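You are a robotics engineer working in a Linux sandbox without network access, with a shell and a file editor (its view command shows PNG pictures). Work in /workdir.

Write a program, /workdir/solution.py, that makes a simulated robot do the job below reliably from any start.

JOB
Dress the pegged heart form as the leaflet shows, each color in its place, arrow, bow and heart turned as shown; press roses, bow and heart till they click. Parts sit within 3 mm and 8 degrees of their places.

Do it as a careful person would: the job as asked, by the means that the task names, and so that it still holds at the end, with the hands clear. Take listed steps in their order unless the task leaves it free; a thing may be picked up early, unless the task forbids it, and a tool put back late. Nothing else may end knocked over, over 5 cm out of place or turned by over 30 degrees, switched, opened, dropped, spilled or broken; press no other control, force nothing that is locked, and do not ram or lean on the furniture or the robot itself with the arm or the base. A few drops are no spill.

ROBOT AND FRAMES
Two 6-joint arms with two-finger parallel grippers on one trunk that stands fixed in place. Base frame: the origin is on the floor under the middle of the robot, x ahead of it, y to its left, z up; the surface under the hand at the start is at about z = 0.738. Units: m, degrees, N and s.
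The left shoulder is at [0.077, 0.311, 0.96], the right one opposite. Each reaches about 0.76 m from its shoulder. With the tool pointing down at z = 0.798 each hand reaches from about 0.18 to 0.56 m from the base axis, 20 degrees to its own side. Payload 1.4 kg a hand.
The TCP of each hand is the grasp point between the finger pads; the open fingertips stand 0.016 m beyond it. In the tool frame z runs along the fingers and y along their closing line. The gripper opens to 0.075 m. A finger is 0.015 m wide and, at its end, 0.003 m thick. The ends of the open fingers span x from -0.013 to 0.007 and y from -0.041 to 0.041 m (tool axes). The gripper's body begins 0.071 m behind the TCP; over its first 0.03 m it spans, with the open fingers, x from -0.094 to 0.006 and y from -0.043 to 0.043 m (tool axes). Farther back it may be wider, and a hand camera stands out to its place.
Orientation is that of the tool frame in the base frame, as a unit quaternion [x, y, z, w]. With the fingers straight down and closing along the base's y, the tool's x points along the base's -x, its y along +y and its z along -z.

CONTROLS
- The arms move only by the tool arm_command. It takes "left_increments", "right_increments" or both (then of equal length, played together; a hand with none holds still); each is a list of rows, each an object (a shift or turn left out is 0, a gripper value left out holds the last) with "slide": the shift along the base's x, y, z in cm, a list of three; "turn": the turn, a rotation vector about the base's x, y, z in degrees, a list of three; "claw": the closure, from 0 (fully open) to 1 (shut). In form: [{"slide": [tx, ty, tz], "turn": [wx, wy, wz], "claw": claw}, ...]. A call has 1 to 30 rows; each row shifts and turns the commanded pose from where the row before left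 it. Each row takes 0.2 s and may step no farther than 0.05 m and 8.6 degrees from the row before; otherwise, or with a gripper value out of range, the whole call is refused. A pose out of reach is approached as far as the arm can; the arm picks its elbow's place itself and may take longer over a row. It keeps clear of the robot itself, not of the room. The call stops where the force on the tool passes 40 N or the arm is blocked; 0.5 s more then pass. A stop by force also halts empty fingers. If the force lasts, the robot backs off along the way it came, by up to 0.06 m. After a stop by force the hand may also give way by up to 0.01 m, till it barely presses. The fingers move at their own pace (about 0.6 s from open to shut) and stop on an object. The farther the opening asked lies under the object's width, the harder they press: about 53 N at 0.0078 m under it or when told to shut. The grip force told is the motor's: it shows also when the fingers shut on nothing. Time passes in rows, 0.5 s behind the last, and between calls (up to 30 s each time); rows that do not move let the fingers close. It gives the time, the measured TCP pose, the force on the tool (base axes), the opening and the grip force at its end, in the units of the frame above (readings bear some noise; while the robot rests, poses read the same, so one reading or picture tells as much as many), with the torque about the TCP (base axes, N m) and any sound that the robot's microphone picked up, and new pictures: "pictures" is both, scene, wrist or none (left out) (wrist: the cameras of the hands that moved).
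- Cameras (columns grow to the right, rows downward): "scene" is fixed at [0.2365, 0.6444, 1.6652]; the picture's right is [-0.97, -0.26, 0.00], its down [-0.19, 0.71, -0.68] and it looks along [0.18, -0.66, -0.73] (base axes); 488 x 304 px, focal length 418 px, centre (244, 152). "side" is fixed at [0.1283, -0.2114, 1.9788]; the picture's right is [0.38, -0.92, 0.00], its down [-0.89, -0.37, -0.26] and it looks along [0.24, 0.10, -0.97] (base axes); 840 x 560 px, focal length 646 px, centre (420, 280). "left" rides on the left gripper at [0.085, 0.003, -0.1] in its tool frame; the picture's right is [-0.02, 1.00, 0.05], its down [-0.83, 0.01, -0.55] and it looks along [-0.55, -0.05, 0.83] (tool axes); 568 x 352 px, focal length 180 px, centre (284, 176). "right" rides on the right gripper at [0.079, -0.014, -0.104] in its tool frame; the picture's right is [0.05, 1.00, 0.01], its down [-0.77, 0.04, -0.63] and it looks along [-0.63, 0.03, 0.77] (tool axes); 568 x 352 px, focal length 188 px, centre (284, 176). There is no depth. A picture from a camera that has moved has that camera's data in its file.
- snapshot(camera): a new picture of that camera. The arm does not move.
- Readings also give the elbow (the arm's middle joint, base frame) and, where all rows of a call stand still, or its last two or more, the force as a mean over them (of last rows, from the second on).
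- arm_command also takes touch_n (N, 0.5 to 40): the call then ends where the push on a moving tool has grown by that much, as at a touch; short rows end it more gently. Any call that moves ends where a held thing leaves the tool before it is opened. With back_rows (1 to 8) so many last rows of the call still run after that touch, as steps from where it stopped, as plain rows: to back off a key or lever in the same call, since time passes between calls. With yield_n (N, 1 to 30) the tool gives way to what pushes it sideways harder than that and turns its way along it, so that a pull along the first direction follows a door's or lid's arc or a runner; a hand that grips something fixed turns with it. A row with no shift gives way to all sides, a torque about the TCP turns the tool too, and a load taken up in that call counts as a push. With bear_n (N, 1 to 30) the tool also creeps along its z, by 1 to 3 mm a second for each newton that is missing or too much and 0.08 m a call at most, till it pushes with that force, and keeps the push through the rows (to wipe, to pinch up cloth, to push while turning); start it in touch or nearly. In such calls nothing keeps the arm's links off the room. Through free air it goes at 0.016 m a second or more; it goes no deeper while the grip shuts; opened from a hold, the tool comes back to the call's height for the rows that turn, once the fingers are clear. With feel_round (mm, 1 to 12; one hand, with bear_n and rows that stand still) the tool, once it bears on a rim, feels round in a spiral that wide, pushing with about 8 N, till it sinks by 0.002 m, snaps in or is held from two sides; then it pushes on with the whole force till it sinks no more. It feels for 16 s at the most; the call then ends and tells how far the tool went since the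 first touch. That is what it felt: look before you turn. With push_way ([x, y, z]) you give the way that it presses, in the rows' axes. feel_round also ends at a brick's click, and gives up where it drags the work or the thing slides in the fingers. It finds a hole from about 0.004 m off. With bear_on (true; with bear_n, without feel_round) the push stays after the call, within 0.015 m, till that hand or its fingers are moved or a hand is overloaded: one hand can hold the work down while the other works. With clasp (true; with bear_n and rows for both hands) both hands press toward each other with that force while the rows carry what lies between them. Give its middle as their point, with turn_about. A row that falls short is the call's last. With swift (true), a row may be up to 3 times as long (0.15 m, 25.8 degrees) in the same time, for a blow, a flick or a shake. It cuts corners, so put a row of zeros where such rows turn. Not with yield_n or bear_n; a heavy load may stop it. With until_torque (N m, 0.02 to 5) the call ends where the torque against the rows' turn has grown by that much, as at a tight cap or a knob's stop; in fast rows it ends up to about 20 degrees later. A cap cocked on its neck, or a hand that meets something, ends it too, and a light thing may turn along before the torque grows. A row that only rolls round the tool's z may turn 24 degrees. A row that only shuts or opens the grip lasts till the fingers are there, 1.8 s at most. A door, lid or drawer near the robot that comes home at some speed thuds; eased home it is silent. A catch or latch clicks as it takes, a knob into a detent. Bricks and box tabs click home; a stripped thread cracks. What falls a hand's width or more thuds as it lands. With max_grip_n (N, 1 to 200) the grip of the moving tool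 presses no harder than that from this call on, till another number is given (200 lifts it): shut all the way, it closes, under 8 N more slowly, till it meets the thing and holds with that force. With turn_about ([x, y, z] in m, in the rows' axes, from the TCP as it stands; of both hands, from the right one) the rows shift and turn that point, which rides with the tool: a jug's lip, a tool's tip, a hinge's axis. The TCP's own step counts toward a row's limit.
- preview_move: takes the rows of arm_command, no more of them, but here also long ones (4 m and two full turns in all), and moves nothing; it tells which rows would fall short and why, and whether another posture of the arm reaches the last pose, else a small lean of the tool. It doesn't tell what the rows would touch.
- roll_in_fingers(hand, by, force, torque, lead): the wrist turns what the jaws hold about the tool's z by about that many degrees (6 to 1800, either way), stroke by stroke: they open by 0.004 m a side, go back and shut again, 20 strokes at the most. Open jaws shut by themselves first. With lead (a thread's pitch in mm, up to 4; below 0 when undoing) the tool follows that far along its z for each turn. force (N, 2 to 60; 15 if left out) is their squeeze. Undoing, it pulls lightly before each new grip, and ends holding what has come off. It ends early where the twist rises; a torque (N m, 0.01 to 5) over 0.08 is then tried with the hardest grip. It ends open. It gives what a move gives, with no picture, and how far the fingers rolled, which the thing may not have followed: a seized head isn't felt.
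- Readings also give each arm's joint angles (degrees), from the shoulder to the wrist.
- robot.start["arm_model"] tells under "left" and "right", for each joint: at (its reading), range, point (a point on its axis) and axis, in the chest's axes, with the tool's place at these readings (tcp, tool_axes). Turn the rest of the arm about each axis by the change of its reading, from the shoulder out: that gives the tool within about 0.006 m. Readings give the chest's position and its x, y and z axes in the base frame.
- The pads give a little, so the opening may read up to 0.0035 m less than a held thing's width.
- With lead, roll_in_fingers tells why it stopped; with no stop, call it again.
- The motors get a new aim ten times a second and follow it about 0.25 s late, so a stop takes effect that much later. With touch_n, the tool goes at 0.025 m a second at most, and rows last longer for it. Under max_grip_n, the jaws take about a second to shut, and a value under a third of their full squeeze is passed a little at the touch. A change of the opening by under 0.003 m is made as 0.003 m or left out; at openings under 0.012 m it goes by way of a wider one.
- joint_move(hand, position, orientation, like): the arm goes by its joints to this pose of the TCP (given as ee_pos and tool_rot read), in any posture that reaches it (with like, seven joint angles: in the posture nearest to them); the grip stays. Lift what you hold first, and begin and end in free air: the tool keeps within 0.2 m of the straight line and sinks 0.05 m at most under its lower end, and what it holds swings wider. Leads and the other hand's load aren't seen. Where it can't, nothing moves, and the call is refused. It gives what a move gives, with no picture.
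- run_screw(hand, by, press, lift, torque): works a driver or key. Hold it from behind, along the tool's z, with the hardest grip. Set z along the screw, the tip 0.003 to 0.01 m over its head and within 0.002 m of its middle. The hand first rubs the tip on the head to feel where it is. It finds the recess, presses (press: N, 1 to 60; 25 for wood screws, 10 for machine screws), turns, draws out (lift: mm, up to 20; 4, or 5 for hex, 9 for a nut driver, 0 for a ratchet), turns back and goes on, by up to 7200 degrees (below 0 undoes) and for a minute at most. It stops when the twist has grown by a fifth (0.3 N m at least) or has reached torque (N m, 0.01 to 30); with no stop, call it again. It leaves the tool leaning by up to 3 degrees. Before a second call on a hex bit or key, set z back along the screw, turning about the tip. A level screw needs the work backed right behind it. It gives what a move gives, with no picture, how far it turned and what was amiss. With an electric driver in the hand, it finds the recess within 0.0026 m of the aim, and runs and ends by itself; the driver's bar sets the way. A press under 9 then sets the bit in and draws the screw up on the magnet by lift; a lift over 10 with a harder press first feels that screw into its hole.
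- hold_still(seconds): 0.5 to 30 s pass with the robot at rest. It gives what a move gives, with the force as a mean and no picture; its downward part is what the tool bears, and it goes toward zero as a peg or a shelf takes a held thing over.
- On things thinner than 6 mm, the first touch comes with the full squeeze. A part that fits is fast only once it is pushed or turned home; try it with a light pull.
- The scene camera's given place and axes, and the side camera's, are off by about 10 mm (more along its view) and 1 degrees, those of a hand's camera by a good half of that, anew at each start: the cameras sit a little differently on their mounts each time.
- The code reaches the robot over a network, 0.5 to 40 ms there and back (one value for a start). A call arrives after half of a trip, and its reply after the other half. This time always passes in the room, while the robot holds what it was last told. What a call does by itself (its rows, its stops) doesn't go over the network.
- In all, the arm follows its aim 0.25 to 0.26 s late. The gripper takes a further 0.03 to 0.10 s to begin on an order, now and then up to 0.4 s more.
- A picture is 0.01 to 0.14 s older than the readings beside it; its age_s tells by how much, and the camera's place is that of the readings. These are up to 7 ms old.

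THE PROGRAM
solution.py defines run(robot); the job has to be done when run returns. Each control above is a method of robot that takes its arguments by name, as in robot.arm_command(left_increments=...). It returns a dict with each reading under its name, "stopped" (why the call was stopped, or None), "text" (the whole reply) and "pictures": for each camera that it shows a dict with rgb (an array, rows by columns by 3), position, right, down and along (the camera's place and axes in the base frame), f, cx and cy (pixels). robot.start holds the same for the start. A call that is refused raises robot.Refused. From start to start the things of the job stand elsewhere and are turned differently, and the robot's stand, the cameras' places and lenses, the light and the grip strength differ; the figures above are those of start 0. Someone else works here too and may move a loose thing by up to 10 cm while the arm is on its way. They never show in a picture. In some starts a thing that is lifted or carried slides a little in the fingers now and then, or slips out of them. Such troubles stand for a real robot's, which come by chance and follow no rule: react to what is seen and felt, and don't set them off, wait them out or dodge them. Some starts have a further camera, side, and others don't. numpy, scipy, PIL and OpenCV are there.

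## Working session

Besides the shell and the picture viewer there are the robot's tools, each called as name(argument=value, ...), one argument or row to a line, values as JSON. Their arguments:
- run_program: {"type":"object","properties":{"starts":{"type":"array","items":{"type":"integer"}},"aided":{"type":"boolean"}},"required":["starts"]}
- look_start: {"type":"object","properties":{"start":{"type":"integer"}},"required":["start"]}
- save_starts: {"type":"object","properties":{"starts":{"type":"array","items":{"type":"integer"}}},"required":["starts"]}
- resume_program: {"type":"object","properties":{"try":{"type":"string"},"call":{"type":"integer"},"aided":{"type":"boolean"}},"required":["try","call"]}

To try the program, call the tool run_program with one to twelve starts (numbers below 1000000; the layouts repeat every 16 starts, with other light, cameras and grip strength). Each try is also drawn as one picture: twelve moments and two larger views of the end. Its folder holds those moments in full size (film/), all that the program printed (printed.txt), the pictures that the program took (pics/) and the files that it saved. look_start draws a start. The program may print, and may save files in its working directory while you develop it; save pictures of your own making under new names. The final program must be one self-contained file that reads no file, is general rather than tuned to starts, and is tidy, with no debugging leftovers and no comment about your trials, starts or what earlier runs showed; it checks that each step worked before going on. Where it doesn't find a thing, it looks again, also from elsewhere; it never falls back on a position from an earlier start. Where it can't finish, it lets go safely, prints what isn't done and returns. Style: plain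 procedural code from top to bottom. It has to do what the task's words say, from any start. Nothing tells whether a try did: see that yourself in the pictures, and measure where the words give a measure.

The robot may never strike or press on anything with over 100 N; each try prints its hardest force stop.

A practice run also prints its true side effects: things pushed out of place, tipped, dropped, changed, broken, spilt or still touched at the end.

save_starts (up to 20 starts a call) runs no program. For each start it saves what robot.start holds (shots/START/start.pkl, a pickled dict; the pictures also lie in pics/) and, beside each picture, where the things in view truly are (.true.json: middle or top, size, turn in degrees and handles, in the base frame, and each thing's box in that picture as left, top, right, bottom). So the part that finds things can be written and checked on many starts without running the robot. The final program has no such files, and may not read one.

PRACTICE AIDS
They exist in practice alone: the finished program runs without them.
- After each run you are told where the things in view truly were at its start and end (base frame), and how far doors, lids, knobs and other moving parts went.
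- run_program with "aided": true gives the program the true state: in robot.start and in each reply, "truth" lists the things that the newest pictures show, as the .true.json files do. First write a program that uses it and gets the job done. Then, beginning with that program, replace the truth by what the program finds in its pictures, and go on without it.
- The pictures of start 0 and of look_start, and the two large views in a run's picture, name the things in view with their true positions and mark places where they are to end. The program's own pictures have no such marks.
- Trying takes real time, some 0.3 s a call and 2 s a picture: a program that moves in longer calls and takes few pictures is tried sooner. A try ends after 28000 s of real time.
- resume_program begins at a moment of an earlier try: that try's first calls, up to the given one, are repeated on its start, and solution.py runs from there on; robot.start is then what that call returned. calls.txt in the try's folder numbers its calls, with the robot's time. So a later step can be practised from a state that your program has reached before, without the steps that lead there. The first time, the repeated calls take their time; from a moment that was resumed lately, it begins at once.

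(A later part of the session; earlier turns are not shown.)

run_program(
  starts=[8000,8001,8002,8003,8004,8005,8006,8007],
)

```text
start 8000: the program ran to its end; ended at 857 s after 422 calls; force stops 0; side effects: none; picture: runs/052_start8000/film.png
truly, at the start (base frame, m): pegged heart form middle [0.439, -0.225, 0.761], turned -104.0 degrees; cupid arrow middle [0.414, -0.603, 0.757], turned -45.0 degrees; pop-on rose middle [0.673, 0.02, 0.757], turned -16.0 degrees; pop-on rose middle [0.517, 0.12, 0.765], turned 49.0 degrees; pop-on rose middle [0.466, 0.075, 0.765], turned -39.0 degrees; pop-on rose middle [0.307, -0.019, 0.765], turned 101.0 degrees; pop-on rose middle [0.58, 0.139, 0.765], turned 92.0 degrees; pop-on rose middle [0.509, 0.004, 0.765], turned 112.0 degrees; pop-on rose middle [0.447, 0.154, 0.765], turned -172.0 degrees; pop-on rose middle [0.367, 0.056, 0.765], turned -142.0 degrees; pop-on rose middle [0.469, 0.23, 0.757], turned -117.0 degrees; pop-on rose middle [0.568, -0.017, 0.765], turned -125.0 degrees; pop-on rose middle [0.376, 0.142, 0.765], turned -144.0 degrees; ribbon bow middle [0.468, -0.448, 0.755], turned -119.0 degrees; pop-on heart middle [0.368, -0.436, 0.754], turned 29.0 degrees; wreath project board middle [0.436, -0.215, 0.743], turned -99.0 degrees
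truly, at the end (base frame, m): pegged heart form middle [0.438, -0.224, 0.761], turned -105.0 degrees; cupid arrow middle [0.438, -0.249, 0.776], turned -80.0 degrees; pop-on rose middle [0.326, -0.195, 0.784], turned -38.0 degrees; pop-on rose middle [0.467, -0.114, 0.784], turned 33.0 degrees; pop-on rose middle [0.41, -0.335, 0.784], turned -117.0 degrees; pop-on rose middle [0.509, -0.346, 0.784], turned 68.0 degrees; pop-on rose middle [0.353, -0.242, 0.784], turned 47.0 degrees; pop-on rose middle [0.559, -0.153, 0.784], turned 109.0 degrees; pop-on rose middle [0.373, -0.168, 0.784], turned 173.0 degrees; pop-on rose middle [0.537, -0.301, 0.784], turned -145.0 degrees; pop-on rose middle [0.521, -0.116, 0.784], turned -149.0 degrees; pop-on rose middle [0.381, -0.289, 0.784], turned 162.0 degrees; pop-on rose middle [0.562, -0.206, 0.784], turned -114.0 degrees; ribbon bow middle [0.515, -0.246, 0.774], turned -105.0 degrees; pop-on heart middle [0.44, -0.253, 0.784], turned -81.0 degrees; wreath project board middle [0.436, -0.214, 0.743], turned -99.0 degrees
The form is dressed.

start 8001: the program ran to its end; ended at 951 s after 459 calls; force stops 0; side effects: none; picture: runs/052_start8001/film.png
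truly, at the start (base frame, m): pegged heart form middle [0.487, -0.19, 0.764], turned -89.0 degrees; cupid arrow middle [0.484, -0.525, 0.759], turned 24.0 degrees; pop-on rose middle [0.54, 0.106, 0.768], turned 79.0 degrees; pop-on rose middle [0.567, 0.2, 0.768], turned -23.0 degrees; pop-on rose middle [0.474, 0.254, 0.76], turned 114.0 degrees; pop-on rose middle [0.366, 0.217, 0.768], turned -170.0 degrees; pop-on rose middle [0.344, -0.011, 0.768], turned 157.0 degrees; pop-on rose middle [0.624, 0.034, 0.768], turned -152.0 degrees; pop-on rose middle [0.441, 0.05, 0.768], turned 91.0 degrees; pop-on rose middle [0.626, 0.114, 0.768], turned -23.0 degrees; pop-on rose middle [0.663, 0.201, 0.76], turned 107.0 degrees; pop-on rose middle [0.499, 0.171, 0.768], turned 129.0 degrees; pop-on rose middle [0.426, 0.129, 0.768], turned 155.0 degrees; ribbon bow middle [0.558, -0.409, 0.757], turned -108.0 degrees; pop-on heart middle [0.362, -0.411, 0.756], turned -115.0 degrees; wreath project board middle [0.484, -0.179, 0.744], turned -88.0 degrees
truly, at the end (base frame, m): pegged heart form middle [0.485, -0.19, 0.764], turned -89.0 degrees; cupid arrow middle [0.492, -0.216, 0.78], turned -65.0 degrees; pop-on rose middle [0.488, -0.315, 0.789], turned 22.0 degrees; pop-on rose middle [0.484, -0.065, 0.789], turned -35.0 degrees; pop-on rose middle [0.358, -0.192, 0.789], turned 71.0 degrees; pop-on rose middle [0.401, -0.234, 0.789], turned 104.0 degrees; pop-on rose middle [0.595, -0.297, 0.789], turned 132.0 degrees; pop-on rose middle [0.4, -0.149, 0.789], turned 137.0 degrees; pop-on rose middle [0.591, -0.079, 0.789], turned 65.0 degrees; pop-on rose middle [0.54, -0.051, 0.789], turned -23.0 degrees; pop-on rose middle [0.444, -0.275, 0.789],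 turned 18.0 degrees; pop-on rose middle [0.611, -0.134, 0.789], turned 40.0 degrees; pop-on rose middle [0.613, -0.241, 0.789], turned 159.0 degrees; ribbon bow middle [0.573, -0.189, 0.778], turned -89.0 degrees; pop-on heart middle [0.496, -0.219, 0.79], turned -65.0 degrees
The form is dressed.

start 8002: the program ran to its end; ended at 894 s after 434 calls; force stops 1, the hardest at 40 N; side effects: none; picture: runs/052_start8002/film.png
truly, at the start (base frame, m): pegged heart form middle [0.451, -0.314, 0.763], turned -99.0 degrees; cupid arrow middle [0.409, -0.663, 0.758], turned -176.0 degrees; pop-on rose middle [0.422, -0.034, 0.767], turned -70.0 degrees; pop-on rose middle [0.553, 0.107, 0.758], turned 170.0 degrees; pop-on rose middle [0.377, 0.088, 0.767], turned -112.0 degrees; pop-on rose middle [0.374, 0.012, 0.767], turned -35.0 degrees; pop-on rose middle [0.637, 0.082, 0.758], turned -11.0 degrees; pop-on rose middle [0.644, 0.034, 0.767], turned -63.0 degrees; pop-on rose middle [0.502, 0.036, 0.767], turned -155.0 degrees; pop-on rose middle [0.34, -0.094, 0.767], turned 65.0 degrees; pop-on rose middle [0.568, -0.038, 0.767], turned 137.0 degrees; pop-on rose middle [0.433, 0.038, 0.767], turned 146.0 degrees; pop-on rose middle [0.506, -0.083, 0.767], turned 133.0 degrees; ribbon bow middle [0.484, -0.543, 0.756], turned -117.0 degrees; pop-on heart middle [0.36, -0.495, 0.755], turned -82.0 degrees; wreath project board middle [0.445, -0.308, 0.743], turned -97.0 degrees
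truly, at the end (base frame, m): pegged heart form middle [0.45, -0.314, 0.763], turned -98.0 degrees; cupid arrow middle [0.453, -0.34, 0.778], turned -74.0 degrees; pop-on rose middle [0.468, -0.197, 0.787], turned -97.0 degrees; pop-on rose middle [0.331, -0.297, 0.787], turned 139.0 degrees; pop-on rose middle [0.433, -0.432, 0.787], turned 172.0 degrees; pop-on rose middle [0.537, -0.432, 0.787], turned -65.0 degrees; pop-on rose middle [0.364, -0.342, 0.787], turned -69.0 degrees; pop-on rose middle [0.376, -0.263, 0.787], turned -76.0 degrees; pop-on rose middle [0.567, -0.227, 0.787], turned 160.0 degrees; pop-on rose middle [0.398, -0.388, 0.787], turned -25.0 degrees; pop-on rose middle [0.523, -0.193, 0.787], turned 93.0 degrees; pop-on rose middle [0.576, -0.282, 0.787], turned 42.0 degrees; pop-on rose middle [0.561, -0.382, 0.787], turned 149.0 degrees; ribbon bow middle [0.532, -0.328, 0.776], turned -99.0 degrees; pop-on heart middle [0.456, -0.344, 0.787], turned -75.0 degrees; wreath project board middle [0.445, -0.308, 0.743], turned -97.0 degrees
The form is dressed.

start 8003: the program ran to its end; ended at 1258 s after 561 calls; force stops 0; side effects: none; picture: runs/052_start8003/film.png
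truly, at the start (base frame, m): pegged heart form middle [0.357, -0.09, 0.764], turned -89.0 degrees; cupid arrow middle [0.283, -0.518, 0.758], turned -34.0 degrees; pop-on rose middle [0.542, 0.273, 0.759], turned -34.0 degrees; pop-on rose middle [0.296, 0.097, 0.768], turned -109.0 degrees; pop-on rose middle [0.296, 0.262, 0.768], turned 160.0 degrees; pop-on rose middle [0.448, 0.167, 0.768], turned -53.0 degrees; pop-on rose middle [0.591, 0.115, 0.759], turned 24.0 degrees; pop-on rose middle [0.465, 0.242, 0.768], turned -117.0 degrees; pop-on rose middle [0.252, 0.171, 0.768], turned -140.0 degrees; pop-on rose middle [0.529, 0.168, 0.768], turned -142.0 degrees; pop-on rose middle [0.387, 0.153, 0.768], turned -63.0 degrees; pop-on rose middle [0.403, 0.36, 0.759], turned 5.0 degrees; pop-on rose middle [0.36, 0.102, 0.768], turned -15.0 degrees; ribbon bow middle [0.365, -0.347, 0.757], turned -123.0 degrees; pop-on heart middle [0.217, -0.338, 0.757], turned 79.0 degrees; wreath project board middle [0.35, -0.109, 0.745], turned -103.0 degrees
truly, at the end (base frame, m): pegged heart form middle [0.356, -0.091, 0.764], turned -89.0 degrees; cupid arrow middle [0.363, -0.116, 0.78], turned -64.0 degrees; pop-on rose middle [0.354, 0.03, 0.788], turned -36.0 degrees; pop-on rose middle [0.36, -0.211, 0.788], turned -158.0 degrees; pop-on rose middle [0.234, -0.094, 0.788], turned 159.0 degrees; pop-on rose middle [0.276, -0.133, 0.788], turned -97.0 degrees; pop-on rose middle [0.274, -0.052, 0.788], turned -77.0 degrees; pop-on rose middle [0.458, 0.016, 0.788], turned -146.0 degrees; pop-on rose middle [0.463, -0.193, 0.788], turned 162.0 degrees; pop-on rose middle [0.317, -0.173, 0.788], turned 99.0 degrees; pop-on rose middle [0.477, -0.036, 0.788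], turned -105.0 degrees; pop-on rose middle [0.409, 0.043, 0.788], turned -106.0 degrees; pop-on rose middle [0.479, -0.139, 0.788], turned -16.0 degrees; ribbon bow middle [0.442, -0.087, 0.778], turned -89.0 degrees; pop-on heart middle [0.367, -0.119, 0.789], turned -65.0 degrees
The form is dressed.

start 8004: the program ran to its end; ended at 842 s after 407 calls; force stops 0; side effects: none; picture: runs/052_start8004/film.png
truly, at the start (base frame, m): pegged heart form middle [0.383, -0.168, 0.759], turned -99.0 degrees; cupid arrow middle [0.306, -0.48, 0.754], turned 177.0 degrees; pop-on rose middle [0.298, 0.181, 0.763], turned -164.0 degrees; pop-on rose middle [0.311, 0.098, 0.763], turned -157.0 degrees; pop-on rose middle [0.606, 0.081, 0.754], turned 179.0 degrees; pop-on rose middle [0.295, 0.032, 0.763], turned -16.0 degrees; pop-on rose middle [0.536, 0.125, 0.763], turned -146.0 degrees; pop-on rose middle [0.358, 0.008, 0.763], turned -175.0 degrees; pop-on rose middle [0.384, 0.089, 0.763], turned -85.0 degrees; pop-on rose middle [0.516, 0.059, 0.763], turned 162.0 degrees; pop-on rose middle [0.476, 0.11, 0.763], turned 87.0 degrees; pop-on rose middle [0.583, 0.196, 0.754], turned -26.0 degrees; pop-on rose middle [0.431, 0.026, 0.763], turned 90.0 degrees; ribbon bow middle [0.478, -0.625, 0.744], turned -32.0 degrees; pop-on heart middle [0.257, -0.421, 0.752], turned -30.0 degrees; wreath project board middle [0.365, -0.172, 0.74], turned -100.0 degrees
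truly, at the end (base frame, m): pegged heart form middle [0.383, -0.168, 0.759], turned -99.0 degrees; cupid arrow middle [0.385, -0.193, 0.773], turned -74.0 degrees; pop-on rose middle [0.4, -0.058, 0.781], turned 162.0 degrees; pop-on rose middle [0.367, -0.278, 0.781], turned 116.0 degrees; pop-on rose middle [0.271, -0.151, 0.781], turned 134.0 degrees; pop-on rose middle [0.493, -0.087, 0.781], turned -105.0 degrees; pop-on rose middle [0.314, -0.12, 0.781], turned 95.0 degrees; pop-on rose middle [0.303, -0.194, 0.781], turned 173.0 degrees; pop-on rose middle [0.464, -0.278, 0.781], turned -119.0 degrees; pop-on rose middle [0.502, -0.138, 0.781], turned -155.0 degrees; pop-on rose middle [0.334, -0.237, 0.781], turned 56.0 degrees; pop-on rose middle [0.452, -0.054, 0.781], turned -41.0 degrees; pop-on rose middle [0.487, -0.232, 0.781], turned 103.0 degrees; ribbon bow middle [0.46, -0.181, 0.771], turned -102.0 degrees; pop-on heart middle [0.388, -0.196, 0.782], turned -77.0 degrees; wreath project board middle [0.365, -0.172, 0.74], turned -100.0 degrees
The form is dressed.

start 8005: the program ran to its end; ended at 803 s after 394 calls; force stops 0; side effects: none; picture: runs/052_start8005/film.png
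truly, at the start (base frame, m): pegged heart form middle [0.467, -0.124, 0.762], turned -91.0 degrees; cupid arrow middle [0.568, -0.507, 0.758], turned -151.0 degrees; pop-on rose middle [0.373, 0.176, 0.766], turned -155.0 degrees; pop-on rose middle [0.626, 0.074, 0.766], turned 64.0 degrees; pop-on rose middle [0.581, 0.243, 0.766], turned -132.0 degrees; pop-on rose middle [0.437, 0.073, 0.766], turned 70.0 degrees; pop-on rose middle [0.611, 0.195, 0.766], turned 30.0 degrees; pop-on rose middle [0.503, 0.146, 0.766], turned -11.0 degrees; pop-on rose middle [0.387, 0.288, 0.757], turned -132.0 degrees; pop-on rose middle [0.361, 0.092, 0.766], turned -58.0 degrees; pop-on rose middle [0.656, 0.289, 0.757], turned 81.0 degrees; pop-on rose middle [0.462, 0.205, 0.766], turned 44.0 degrees; pop-on rose middle [0.326, 0.208, 0.766], turned 156.0 degrees; ribbon bow middle [0.568, -0.347, 0.756], turned -107.0 degrees; pop-on heart middle [0.472, -0.325, 0.755], turned 176.0 degrees; wreath project board middle [0.488, -0.122, 0.743], turned -87.0 degrees
truly, at the end (base frame, m): pegged heart form middle [0.467, -0.124, 0.762], turned -91.0 degrees; cupid arrow middle [0.473, -0.15, 0.777], turned -67.0 degrees; pop-on rose middle [0.465, -0.24, 0.786], turned 146.0 degrees; pop-on rose middle [0.349, -0.121, 0.786], turned 19.0 degrees; pop-on rose middle [0.47, -0.008, 0.786], turned -85.0 degrees; pop-on rose middle [0.565, -0.227, 0.786], turned 55.0 degrees; pop-on rose middle [0.57, -0.026, 0.786], turned 17.0 degrees; pop-on rose middle [0.387, -0.161, 0.786], turned -23.0 degrees; pop-on rose middle [0.389, -0.083, 0.786], turned -118.0 degrees; pop-on rose middle [0.583, -0.177, 0.786], turned -57.0 degrees; pop-on rose middle [0.523, 0.002, 0.786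], turned 64.0 degrees; pop-on rose middle [0.426, -0.201, 0.786], turned 18.0 degrees; pop-on rose middle [0.585, -0.078, 0.786], turned 172.0 degrees; ribbon bow middle [0.548, -0.128, 0.775], turned -91.0 degrees; pop-on heart middle [0.476, -0.153, 0.786], turned -67.0 degrees
The form is dressed.

start 8006: the program ran to its end; ended at 1111 s after 522 calls; force stops 0; side effects: none; picture: runs/052_start8006/film.png
truly, at the start (base frame, m): pegged heart form middle [0.503, -0.092, 0.757], turned -75.0 degrees; cupid arrow middle [0.619, -0.456, 0.752], turned 53.0 degrees; pop-on rose middle [0.467, 0.15, 0.761], turned -2.0 degrees; pop-on rose middle [0.522, 0.286, 0.761], turned -122.0 degrees; pop-on rose middle [0.504, 0.335, 0.753], turned 4.0 degrees; pop-on rose middle [0.62, 0.196, 0.753], turned 35.0 degrees; pop-on rose middle [0.377, 0.213, 0.761], turned 85.0 degrees; pop-on rose middle [0.545, 0.193, 0.761], turned -83.0 degrees; pop-on rose middle [0.279, 0.147, 0.761], turned 130.0 degrees; pop-on rose middle [0.448, 0.236, 0.761], turned -73.0 degrees; pop-on rose middle [0.549, 0.131, 0.761], turned -121.0 degrees; pop-on rose middle [0.427, 0.099, 0.761], turned 108.0 degrees; pop-on rose middle [0.252, 0.262, 0.753], turned -66.0 degrees; ribbon bow middle [0.608, -0.3, 0.75], turned -97.0 degrees; pop-on heart middle [0.406, -0.295, 0.749], turned -1.0 degrees; wreath project board middle [0.49, -0.103, 0.737], turned -77.0 degrees
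truly, at the end (base frame, m): pegged heart form middle [0.466, -0.09, 0.757], turned -93.0 degrees; cupid arrow middle [0.471, -0.117, 0.773], turned -69.0 degrees; pop-on rose middle [0.46, -0.217, 0.782], turned -46.0 degrees; pop-on rose middle [0.473, 0.036, 0.782], turned -90.0 degrees; pop-on rose middle [0.337, -0.084, 0.782], turned -58.0 degrees; pop-on rose middle [0.581, 0.014, 0.782], turned 16.0 degrees; pop-on rose middle [0.378, -0.129, 0.782], turned 39.0 degrees; pop-on rose middle [0.382, -0.043, 0.782], turned -5.0 degrees; pop-on rose middle [0.57, -0.206, 0.782], turned 72.0 degrees; pop-on rose middle [0.418, -0.174, 0.782], turned -105.0 degrees; pop-on rose middle [0.597, -0.043, 0.782], turned -151.0 degrees; pop-on rose middle [0.591, -0.151, 0.782], turned 105.0 degrees; pop-on rose middle [0.531, 0.046, 0.782], turned -154.0 degrees; ribbon bow middle [0.556, -0.099, 0.771], turned -93.0 degrees; pop-on heart middle [0.475, -0.121, 0.783], turned -70.0 degrees
The form is dressed.

start 8007: the program ran to its end; ended at 905 s after 444 calls; force stops 0; side effects: none; picture: runs/052_start8007/film.png
truly, at the start (base frame, m): pegged heart form middle [0.48, -0.227, 0.761], turned -83.0 degrees; cupid arrow middle [0.471, -0.582, 0.757], turned -5.0 degrees; pop-on rose middle [0.343, 0.171, 0.765], turned -114.0 degrees; pop-on rose middle [0.654, 0.119, 0.757], turned -166.0 degrees; pop-on rose middle [0.426, 0.192, 0.757], turned -21.0 degrees; pop-on rose middle [0.502, 0.07, 0.765], turned 113.0 degrees; pop-on rose middle [0.316, 0.077, 0.765], turned 44.0 degrees; pop-on rose middle [0.594, 0.045, 0.765], turned 114.0 degrees; pop-on rose middle [0.445, 0.055, 0.765], turned 51.0 degrees; pop-on rose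 middle [0.567, 0.154, 0.765], turned 91.0 degrees; pop-on rose middle [0.519, 0.208, 0.757], turned -87.0 degrees; pop-on rose middle [0.482, 0.125, 0.765], turned 77.0 degrees; pop-on rose middle [0.505, 0.005, 0.765], turned -48.0 degrees; ribbon bow middle [0.541, -0.439, 0.757], turned -110.0 degrees; pop-on heart middle [0.363, -0.632, 0.745], turned 13.0 degrees; wreath project board middle [0.473, -0.216, 0.742], turned -90.0 degrees
truly, at the end (base frame, m): pegged heart form middle [0.479, -0.227, 0.761], turned -83.0 degrees; cupid arrow middle [0.489, -0.252, 0.777], turned -59.0 degrees; pop-on rose middle [0.495, -0.347, 0.786], turned 177.0 degrees; pop-on rose middle [0.357, -0.243, 0.786], turned 135.0 degrees; pop-on rose middle [0.465, -0.107, 0.786], turned -35.0 degrees; pop-on rose middle [0.403, -0.278, 0.786], turned 10.0 degrees; pop-on rose middle [0.596, -0.319, 0.786], turned -1.0 degrees; pop-on rose middle [0.393, -0.197, 0.786], turned 113.0 degrees; pop-on rose middle [0.57, -0.11, 0.786], turned 21.0 degrees; pop-on rose middle [0.448, -0.313, 0.786], turned -2.0 degrees; pop-on rose middle [0.518, -0.088, 0.786], turned -90.0 degrees; pop-on rose middle [0.594, -0.161, 0.786], turned -11.0 degrees; pop-on rose middle [0.607, -0.263, 0.786], turned -32.0 degrees; ribbon bow middle [0.563, -0.215, 0.777], turned -83.0 degrees; pop-on heart middle [0.493, -0.255, 0.786], turned -60.0 degrees; wreath project board middle [0.473, -0.216, 0.742], turned -90.0 degrees
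The form is dressed.
```

```bash
cd /workdir && ls runs/052_start8000 runs/052_start8000/film && python3 -c "
from PIL import Image
im=Image.open('runs/052_start8000/film.png'); print(im.size)
"
```

```text
runs/052_start8000:
calls.txt
film
film.png
pics
printed.txt
solution.py

runs/052_start8000/film:
00_0s.png
01_26s.png
02_65s.png
03_91s.png
04_134s.png
05_199s.png
06_283s.png
07_357s.png
08_491s.png
09_612s.png
10_798s.png
11_857s.png
(1280, 1000)
```

run_program(
  starts=[8008,8009,8010,8011,8012,8013,8014,8015],
)

```text
start 8008: the program ran to its end; ended at 1020 s after 463 calls; force stops 0; side effects: none; picture: runs/053_start8008/film.png
truly, at the start (base frame, m): pegged heart form middle [0.491, 0.018, 0.767], turned -46.0 degrees; cupid arrow middle [0.651, -0.314, 0.763], turned 42.0 degrees; pop-on rose middle [0.325, 0.244, 0.771], turned 23.0 degrees; pop-on rose middle [0.586, 0.499, 0.762], turned 129.0 degrees; pop-on rose middle [0.191, 0.282, 0.771], turned -170.0 degrees; pop-on rose middle [0.24, 0.217, 0.771], turned -21.0 degrees; pop-on rose middle [0.308, 0.17, 0.771], turned -161.0 degrees; pop-on rose middle [0.267, 0.12, 0.771], turned -36.0 degrees; pop-on rose middle [0.437, 0.274, 0.771], turned 74.0 degrees; pop-on rose middle [0.332, 0.32, 0.771], turned -150.0 degrees; pop-on rose middle [0.322, 0.432, 0.762], turned -146.0 degrees; pop-on rose middle [0.496, 0.413, 0.762], turned -56.0 degrees; pop-on rose middle [0.255, 0.331, 0.771], turned -20.0 degrees; ribbon bow middle [0.661, -0.145, 0.761], turned -80.0 degrees; pop-on heart middle [0.473, -0.213, 0.76], turned -28.0 degrees; wreath project board middle [0.483, 0.021, 0.748], turned -60.0 degrees
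truly, at the end (base frame, m): pegged heart form middle [0.49, 0.018, 0.767], turned -47.0 degrees; cupid arrow middle [0.513, 0.004, 0.783], turned -22.0 degrees; pop-on rose middle [0.574, -0.07, 0.792], turned -20.0 degrees; pop-on rose middle [0.408, 0.106, 0.792], turned 58.0 degrees; pop-on rose middle [0.401, -0.066, 0.792], turned -153.0 degrees; pop-on rose middle [0.402, -0.009, 0.792], turned -22.0 degrees; pop-on rose middle [0.638, 0.013, 0.792], turned 167.0 degrees; pop-on rose middle [0.458, -0.068, 0.792], turned -112.0 degrees; pop-on rose middle [0.494, 0.166, 0.792], turned 73.0 degrees; pop-on rose middle [0.543, 0.139, 0.792], turned -164.0 degrees; pop-on rose middle [0.516, -0.07, 0.792], turned -133.0 degrees; pop-on rose middle [0.614, 0.064, 0.792], turned -115.0 degrees; pop-on rose middle [0.439, 0.153, 0.792], turned 83.0 degrees; ribbon bow middle [0.553, 0.078, 0.781], turned -46.0 degrees; pop-on heart middle [0.517, 0.004, 0.792], turned -24.0 degrees
The form is dressed.

start 8009: the program ran to its end; ended at 891 s after 444 calls; force stops 0; side effects: none; picture: runs/053_start8009/film.png
truly, at the start (base frame, m): pegged heart form middle [0.347, -0.33, 0.754], turned -99.0 degrees; cupid arrow middle [0.304, -0.731, 0.746], turned -29.0 degrees; pop-on rose middle [0.431, -0.038, 0.758], turned -77.0 degrees; pop-on rose middle [0.237, -0.109, 0.758], turned -124.0 degrees; pop-on rose middle [0.345, -0.123, 0.758], turned 39.0 degrees; pop-on rose middle [0.528, -0.129, 0.758], turned -122.0 degrees; pop-on rose middle [0.358, 0.118, 0.75], turned -83.0 degrees; pop-on rose middle [0.427, 0.05, 0.758], turned -6.0 degrees; pop-on rose middle [0.251, 0.032, 0.758], turned -141.0 degrees; pop-on rose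 middle [0.438, -0.155, 0.758], turned -157.0 degrees; pop-on rose middle [0.317, -0.046, 0.758], turned 70.0 degrees; pop-on rose middle [0.535, 0.01, 0.758], turned 45.0 degrees; pop-on rose middle [0.331, 0.051, 0.758], turned 96.0 degrees; ribbon bow middle [0.388, -0.537, 0.748], turned -118.0 degrees; pop-on heart middle [0.306, -0.573, 0.747], turned -85.0 degrees; wreath project board middle [0.348, -0.312, 0.735], turned -98.0 degrees
truly, at the end (base frame, m): pegged heart form middle [0.369, -0.328, 0.754], turned -101.0 degrees; cupid arrow middle [0.37, -0.353, 0.769], turned -77.0 degrees; pop-on rose middle [0.347, -0.443, 0.778], turned -137.0 degrees; pop-on rose middle [0.252, -0.304, 0.778], turned -123.0 degrees; pop-on rose middle [0.393, -0.213, 0.778], turned 26.0 degrees; pop-on rose middle [0.449, -0.448, 0.778], turned -121.0 degrees; pop-on rose middle [0.299, -0.273, 0.778], turned -102.0 degrees; pop-on rose middle [0.489, -0.248, 0.778], turned -81.0 degrees; pop-on rose middle [0.283, -0.351, 0.778], turned 82.0 degrees; pop-on rose middle [0.314, -0.397, 0.778], turned 84.0 degrees; pop-on rose middle [0.495, -0.302, 0.778], turned -49.0 degrees; pop-on rose middle [0.448, -0.212, 0.778], turned 2.0 degrees; pop-on rose middle [0.475, -0.4, 0.778], turned 79.0 degrees; ribbon bow middle [0.449, -0.345, 0.767], turned -102.0 degrees; pop-on heart middle [0.373, -0.357, 0.778], turned -78.0 degrees; wreath project board middle [0.348, -0.312, 0.735], turned -98.0 degrees
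The form is dressed.

start 8010: the program ran to its end; ended at 1243 s after 560 calls; force stops 0; side effects: none; picture: runs/053_start8010/film.png
truly, at the start (base frame, m): pegged heart form middle [0.374, -0.182, 0.758], turned -67.0 degrees; cupid arrow middle [0.349, -0.509, 0.754], turned -173.0 degrees; pop-on rose middle [0.537, 0.092, 0.753], turned 59.0 degrees; pop-on rose middle [0.52, 0.262, 0.753], turned -67.0 degrees; pop-on rose middle [0.342, 0.014, 0.762], turned 65.0 degrees; pop-on rose middle [0.456, 0.166, 0.762], turned -179.0 degrees; pop-on rose middle [0.425, 0.257, 0.753], turned 62.0 degrees; pop-on rose middle [0.301, 0.099, 0.762], turned -49.0 degrees; pop-on rose middle [0.387, 0.1, 0.762], turned -29.0 degrees; pop-on rose middle [0.182, -0.031, 0.762], turned -85.0 degrees; pop-on rose middle [0.231, 0.081, 0.762], turned -81.0 degrees; pop-on rose middle [0.285, 0.177, 0.762], turned -100.0 degrees; pop-on rose middle [0.269, 0.002, 0.762], turned 72.0 degrees; ribbon bow middle [0.441, -0.411, 0.752], turned -105.0 degrees; pop-on heart middle [0.326, -0.404, 0.751], turned -98.0 degrees; wreath project board middle [0.355, -0.192, 0.739], turned -85.0 degrees
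truly, at the end (base frame, m): pegged heart form middle [0.385, -0.205, 0.758], turned -66.0 degrees; cupid arrow middle [0.401, -0.224, 0.773], turned -42.0 degrees; pop-on rose middle [0.34, -0.101, 0.781], turned -2.0 degrees; pop-on rose middle [0.28, -0.252, 0.781], turned -68.0 degrees; pop-on rose middle [0.432, -0.309, 0.781], turned 17.0 degrees; pop-on rose middle [0.436, -0.075, 0.781], turned 148.0 degrees; pop-on rose middle [0.299, -0.201, 0.781], turned -11.0 degrees; pop-on rose middle [0.33, -0.272, 0.781], turned -120.0 degrees; pop-on rose middle [0.516, -0.256, 0.781], turned -45.0 degrees; pop-on rose middle [0.383, -0.069, 0.781], turned -157.0 degrees; pop-on rose middle [0.381, -0.291, 0.781], turned -114.0 degrees; pop-on rose middle [0.471, -0.115, 0.781], turned 144.0 degrees; pop-on rose middle [0.51, -0.203, 0.781], turned 88.0 degrees; ribbon bow middle [0.459, -0.17, 0.771], turned -68.0 degrees; pop-on heart middle [0.405, -0.226, 0.782], turned -43.0 degrees; wreath project board middle [0.355, -0.192, 0.739], turned -85.0 degrees
The form is dressed.

start 8011: the program ran to its end; ended at 1162 s after 525 calls; force stops 0; side effects: none; picture: runs/053_start8011/film.png
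truly, at the start (base frame, m): pegged heart form middle [0.473, -0.129, 0.766], turned -80.0 degrees; cupid arrow middle [0.589, -0.517, 0.762], turned 165.0 degrees; pop-on rose middle [0.547, 0.093, 0.77], turned -20.0 degrees; pop-on rose middle [0.479, 0.168, 0.77], turned 84.0 degrees; pop-on rose middle [0.372, 0.082, 0.77], turned -87.0 degrees; pop-on rose middle [0.231, 0.131, 0.77], turned -127.0 degrees; pop-on rose middle [0.52, 0.263, 0.77], turned -143.0 degrees; pop-on rose middle [0.413, 0.159, 0.77], turned 78.0 degrees; pop-on rose middle [0.248, 0.276, 0.761], turned 119.0 degrees; pop-on rose middle [0.35, 0.003, 0.77], turned 1.0 degrees; pop-on rose middle [0.582, 0.2, 0.761], turned -102.0 degrees; pop-on rose middle [0.333, 0.245, 0.761], turned -80.0 degrees; pop-on rose middle [0.423, 0.246, 0.77], turned 46.0 degrees; ribbon bow middle [0.592, -0.347, 0.76], turned -96.0 degrees; pop-on heart middle [0.466, -0.412, 0.758], turned 4.0 degrees; wreath project board middle [0.471, -0.146, 0.747], turned -76.0 degrees
truly, at the end (base frame, m): pegged heart form middle [0.446, -0.142, 0.766], turned -80.0 degrees; cupid arrow middle [0.457, -0.166, 0.781], turned -56.0 degrees; pop-on rose middle [0.327, -0.164, 0.79], turned -49.0 degrees; pop-on rose middle [0.426, -0.025, 0.79], turned 101.0 degrees; pop-on rose middle [0.468, -0.26, 0.79], turned -146.0 degrees; pop-on rose middle [0.373, -0.196, 0.79], turned 117.0 degrees; pop-on rose middle [0.529, -0.022, 0.79], turned -174.0 degrees; pop-on rose middle [0.566, -0.226, 0.79], turned 64.0 degrees; pop-on rose middle [0.359, -0.117, 0.79], turned -115.0 degrees; pop-on rose middle [0.573, -0.171, 0.79], turned 16.0 degrees; pop-on rose middle [0.555, -0.071, 0.79], turned -146.0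 degrees; pop-on rose middle [0.42, -0.229, 0.79], turned -168.0 degrees; pop-on rose middle [0.477, -0.004, 0.79], turned 63.0 degrees; ribbon bow middle [0.528, -0.129, 0.78], turned -80.0 degrees; pop-on heart middle [0.461, -0.169, 0.79], turned -56.0 degrees
The form is dressed.

start 8012: the program ran to its end; ended at 1274 s after 614 calls; force stops 0; side effects: none; picture: runs/053_start8012/film.png
truly, at the start (base frame, m): pegged heart form middle [0.391, -0.303, 0.755], turned -97.0 degrees; cupid arrow middle [0.324, -0.658, 0.75], turned -9.0 degrees; pop-on rose middle [0.443, -0.123, 0.759], turned 24.0 degrees; pop-on rose middle [0.496, 0.004, 0.759], turned -156.0 degrees; pop-on rose middle [0.43, 0.154, 0.75], turned -2.0 degrees; pop-on rose middle [0.339, -0.025, 0.759], turned -148.0 degrees; pop-on rose middle [0.451, -0.048, 0.759], turned -149.0 degrees; pop-on rose middle [0.55, 0.109, 0.75], turned 136.0 degrees; pop-on rose middle [0.332, -0.08, 0.759], turned -98.0 degrees; pop-on rose middle [0.578, -0.016, 0.759], turned -106.0 degrees; pop-on rose middle [0.619, -0.094, 0.75], turned 130.0 degrees; pop-on rose middle [0.364, 0.06, 0.759], turned -15.0 degrees; pop-on rose middle [0.417, 0.019, 0.759], turned -22.0 degrees; ribbon bow middle [0.401, -0.525, 0.749], turned -123.0 degrees; pop-on heart middle [0.462, -0.593, 0.748], turned -16.0 degrees; wreath project board middle [0.384, -0.297, 0.736], turned -103.0 degrees
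truly, at the end (base frame, m): pegged heart form middle [0.389, -0.301, 0.755], turned -98.0 degrees; cupid arrow middle [0.392, -0.327, 0.769], turned -73.0 degrees; pop-on rose middle [0.405, -0.189, 0.778], turned -19.0 degrees; pop-on rose middle [0.375, -0.414, 0.778], turned 143.0 degrees; pop-on rose middle [0.275, -0.286, 0.778], turned 103.0 degrees; pop-on rose middle [0.5, -0.217, 0.778], turned 107.0 degrees; pop-on rose middle [0.473, -0.412, 0.778], turned -165.0 degrees; pop-on rose middle [0.318, -0.253, 0.778], turned 60.0 degrees; pop-on rose middle [0.308, -0.329, 0.778], turned 170.0 degrees; pop-on rose middle [0.341, -0.372, 0.778], turned 166.0 degrees; pop-on rose middle [0.458, -0.185, 0.778], turned 100.0 degrees; pop-on rose middle [0.496, -0.365, 0.778], turned -165.0 degrees; pop-on rose middle [0.509, -0.269, 0.778], turned 70.0 degrees; ribbon bow middle [0.469, -0.313, 0.767], turned -98.0 degrees; pop-on heart middle [0.395, -0.33, 0.778], turned -74.0 degrees; wreath project board middle [0.384, -0.297, 0.736], turned -103.0 degrees
Trying again: stopped in row 6 (right hand): the held thing left the tool; the commanded pose is now the measured one
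Trying again: stopped in row 8 (right hand): the held thing left the tool; the commanded pose is now the measured one
The form is dressed.

start 8013: the program ran to its end; ended at 1386 s after 619 calls; force stops 0; side effects: none; picture: runs/053_start8013/film.png
truly, at the start (base frame, m): pegged heart form middle [0.301, -0.311, 0.759], turned -119.0 degrees; cupid arrow middle [0.231, -0.739, 0.746], turned -11.0 degrees; pop-on rose middle [0.402, 0.019, 0.763], turned -25.0 degrees; pop-on rose middle [0.455, -0.153, 0.763], turned -161.0 degrees; pop-on rose middle [0.359, 0.121, 0.755], turned 106.0 degrees; pop-on rose middle [0.279, 0.038, 0.763], turned 102.0 degrees; pop-on rose middle [0.523, 0.091, 0.755], turned -87.0 degrees; pop-on rose middle [0.354, -0.13, 0.763], turned 33.0 degrees; pop-on rose middle [0.381, -0.075, 0.763], turned -85.0 degrees; pop-on rose middle [0.289, -0.095, 0.763], turned -118.0 degrees; pop-on rose middle [0.463, -0.07, 0.763], turned 53.0 degrees; pop-on rose middle [0.296, -0.025, 0.763], turned 3.0 degrees; pop-on rose middle [0.229, -0.045, 0.763], turned 2.0 degrees; ribbon bow middle [0.327, -0.554, 0.753], turned -121.0 degrees; pop-on heart middle [0.139, -0.563, 0.752], turned 116.0 degrees; wreath project board middle [0.303, -0.326, 0.74], turned -101.0 degrees
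truly, at the end (base frame, m): pegged heart form middle [0.328, -0.306, 0.759], turned -122.0 degrees; cupid arrow middle [0.32, -0.33, 0.774], turned -98.0 degrees; pop-on rose middle [0.268, -0.403, 0.782], turned -147.0 degrees; pop-on rose middle [0.389, -0.21, 0.782], turned -180.0 degrees; pop-on rose middle [0.23, -0.245, 0.782], turned 137.0 degrees; pop-on rose middle [0.464, -0.275, 0.782], turned -34.0 degrees; pop-on rose middle [0.283, -0.232, 0.782], turned -126.0 degrees; pop-on rose middle [0.242, -0.298, 0.782], turned -72.0 degrees; pop-on rose middle [0.359, -0.443, 0.782], turned -130.0 degrees; pop-on rose middle [0.254, -0.351, 0.782], turned 120.0 degrees; pop-on rose middle [0.399, -0.409, 0.782], turned 51.0 degrees; pop-on rose middle [0.451, -0.327, 0.782], turned -10.0 degrees; pop-on rose middle [0.439, -0.228, 0.782], turned -38.0 degrees; ribbon bow middle [0.394, -0.354, 0.772], turned -122.0 degrees; pop-on heart middle [0.321, -0.334, 0.782], turned -100.0 degrees; wreath project board middle [0.303, -0.326, 0.74], turned -101.0 degrees
The form is dressed.

start 8014: the program ran to its end; ended at 802 s after 396 calls; force stops 0; side effects: none; picture: runs/053_start8014/film.png
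truly, at the start (base frame, m): pegged heart form middle [0.41, -0.126, 0.761], turned -90.0 degrees; cupid arrow middle [0.323, -0.493, 0.757], turned -14.0 degrees; pop-on rose middle [0.599, 0.079, 0.765], turned 141.0 degrees; pop-on rose middle [0.559, 0.014, 0.765], turned 18.0 degrees; pop-on rose middle [0.407, 0.114, 0.765], turned -35.0 degrees; pop-on rose middle [0.327, 0.146, 0.765], turned -137.0 degrees; pop-on rose middle [0.578, 0.255, 0.756], turned -14.0 degrees; pop-on rose middle [0.343, 0.245, 0.765], turned 89.0 degrees; pop-on rose middle [0.58, 0.168, 0.765], turned 160.0 degrees; pop-on rose middle [0.411, 0.281, 0.756], turned -78.0 degrees; pop-on rose middle [0.346, 0.061, 0.765], turned -157.0 degrees; pop-on rose middle [0.486, 0.269, 0.756], turned -105.0 degrees; pop-on rose middle [0.645, 0.229, 0.756], turned -93.0 degrees; ribbon bow middle [0.431, -0.386, 0.755], turned -118.0 degrees; pop-on heart middle [0.251, -0.53, 0.754], turned -127.0 degrees; wreath project board middle [0.396, -0.147, 0.742], turned -98.0 degrees
truly, at the end (base frame, m): pegged heart form middle [0.409, -0.126, 0.761], turned -90.0 degrees; cupid arrow middle [0.415, -0.15, 0.776], turned -66.0 degrees; pop-on rose middle [0.293, -0.126, 0.784], turned 97.0 degrees; pop-on rose middle [0.409, -0.011, 0.784], turned 15.0 degrees; pop-on rose middle [0.41, -0.241, 0.784], turned -77.0 degrees; pop-on rose middle [0.508, -0.226, 0.784], turned -167.0 degrees; pop-on rose middle [0.331, -0.165, 0.784], turned -60.0 degrees; pop-on rose middle [0.331, -0.088, 0.784], turned -44.0 degrees; pop-on rose middle [0.508, -0.026, 0.784], turned 131.0 degrees; pop-on rose middle [0.462, 0.0, 0.784], turned -91.0 degrees; pop-on rose middle [0.525, -0.175, 0.784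], turned -156.0 degrees; pop-on rose middle [0.525, -0.077, 0.784], turned -164.0 degrees; pop-on rose middle [0.37, -0.204, 0.784], turned -136.0 degrees; ribbon bow middle [0.491, -0.126, 0.774], turned -90.0 degrees; pop-on heart middle [0.419, -0.153, 0.784], turned -67.0 degrees
The form is dressed.

start 8015: the program ran to its end; ended at 905 s after 444 calls; force stops 0; side effects: none; picture: runs/053_start8015/film.png
truly, at the start (base frame, m): pegged heart form middle [0.471, -0.181, 0.772], turned -75.0 degrees; cupid arrow middle [0.527, -0.602, 0.767], turned 135.0 degrees; pop-on rose middle [0.403, 0.214, 0.768], turned -103.0 degrees; pop-on rose middle [0.282, 0.162, 0.776], turned 29.0 degrees; pop-on rose middle [0.394, 0.147, 0.776], turned -153.0 degrees; pop-on rose middle [0.547, 0.101, 0.776], turned -150.0 degrees; pop-on rose middle [0.5, 0.232, 0.768], turned -102.0 degrees; pop-on rose middle [0.537, 0.027, 0.776], turned -167.0 degrees; pop-on rose middle [0.349, -0.018, 0.776], turned 116.0 degrees; pop-on rose middle [0.405, 0.045, 0.776], turned 129.0 degrees; pop-on rose middle [0.465, 0.025, 0.776], turned 162.0 degrees; pop-on rose middle [0.438, 0.104, 0.776], turned 10.0 degrees; pop-on rose middle [0.343, 0.038, 0.776], turned 38.0 degrees; ribbon bow middle [0.558, -0.412, 0.766], turned -103.0 degrees; pop-on heart middle [0.436, -0.46, 0.765], turned -171.0 degrees; wreath project board middle [0.464, -0.2, 0.753], turned -83.0 degrees
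truly, at the end (base frame, m): pegged heart form middle [0.47, -0.181, 0.772], turned -75.0 degrees; cupid arrow middle [0.483, -0.204, 0.788], turned -50.0 degrees; pop-on rose middle [0.353, -0.213, 0.796], turned -155.0 degrees; pop-on rose middle [0.502, -0.295, 0.796], turned -46.0 degrees; pop-on rose middle [0.439, -0.066, 0.796], turned -151.0 degrees; pop-on rose middle [0.542, -0.054, 0.796], turned 178.0 degrees; pop-on rose middle [0.381, -0.163, 0.796], turned -175.0 degrees; pop-on rose middle [0.403, -0.241, 0.796], turned 163.0 degrees; pop-on rose middle [0.596, -0.253, 0.796], turned 71.0 degrees; pop-on rose middle [0.452, -0.269, 0.796], turned 101.0 degrees; pop-on rose middle [0.488, -0.04, 0.796], turned 118.0 degrees; pop-on rose middle [0.599, -0.198, 0.796], turned 29.0 degrees; pop-on rose middle [0.572, -0.1, 0.796], turned -19.0 degrees; ribbon bow middle [0.551, -0.158, 0.786], turned -75.0 degrees; pop-on heart middle [0.487, -0.206, 0.797], turned -50.0 degrees; wreath project board middle [0.464, -0.2, 0.753], turned -83.0 degrees
The form is dressed.
```

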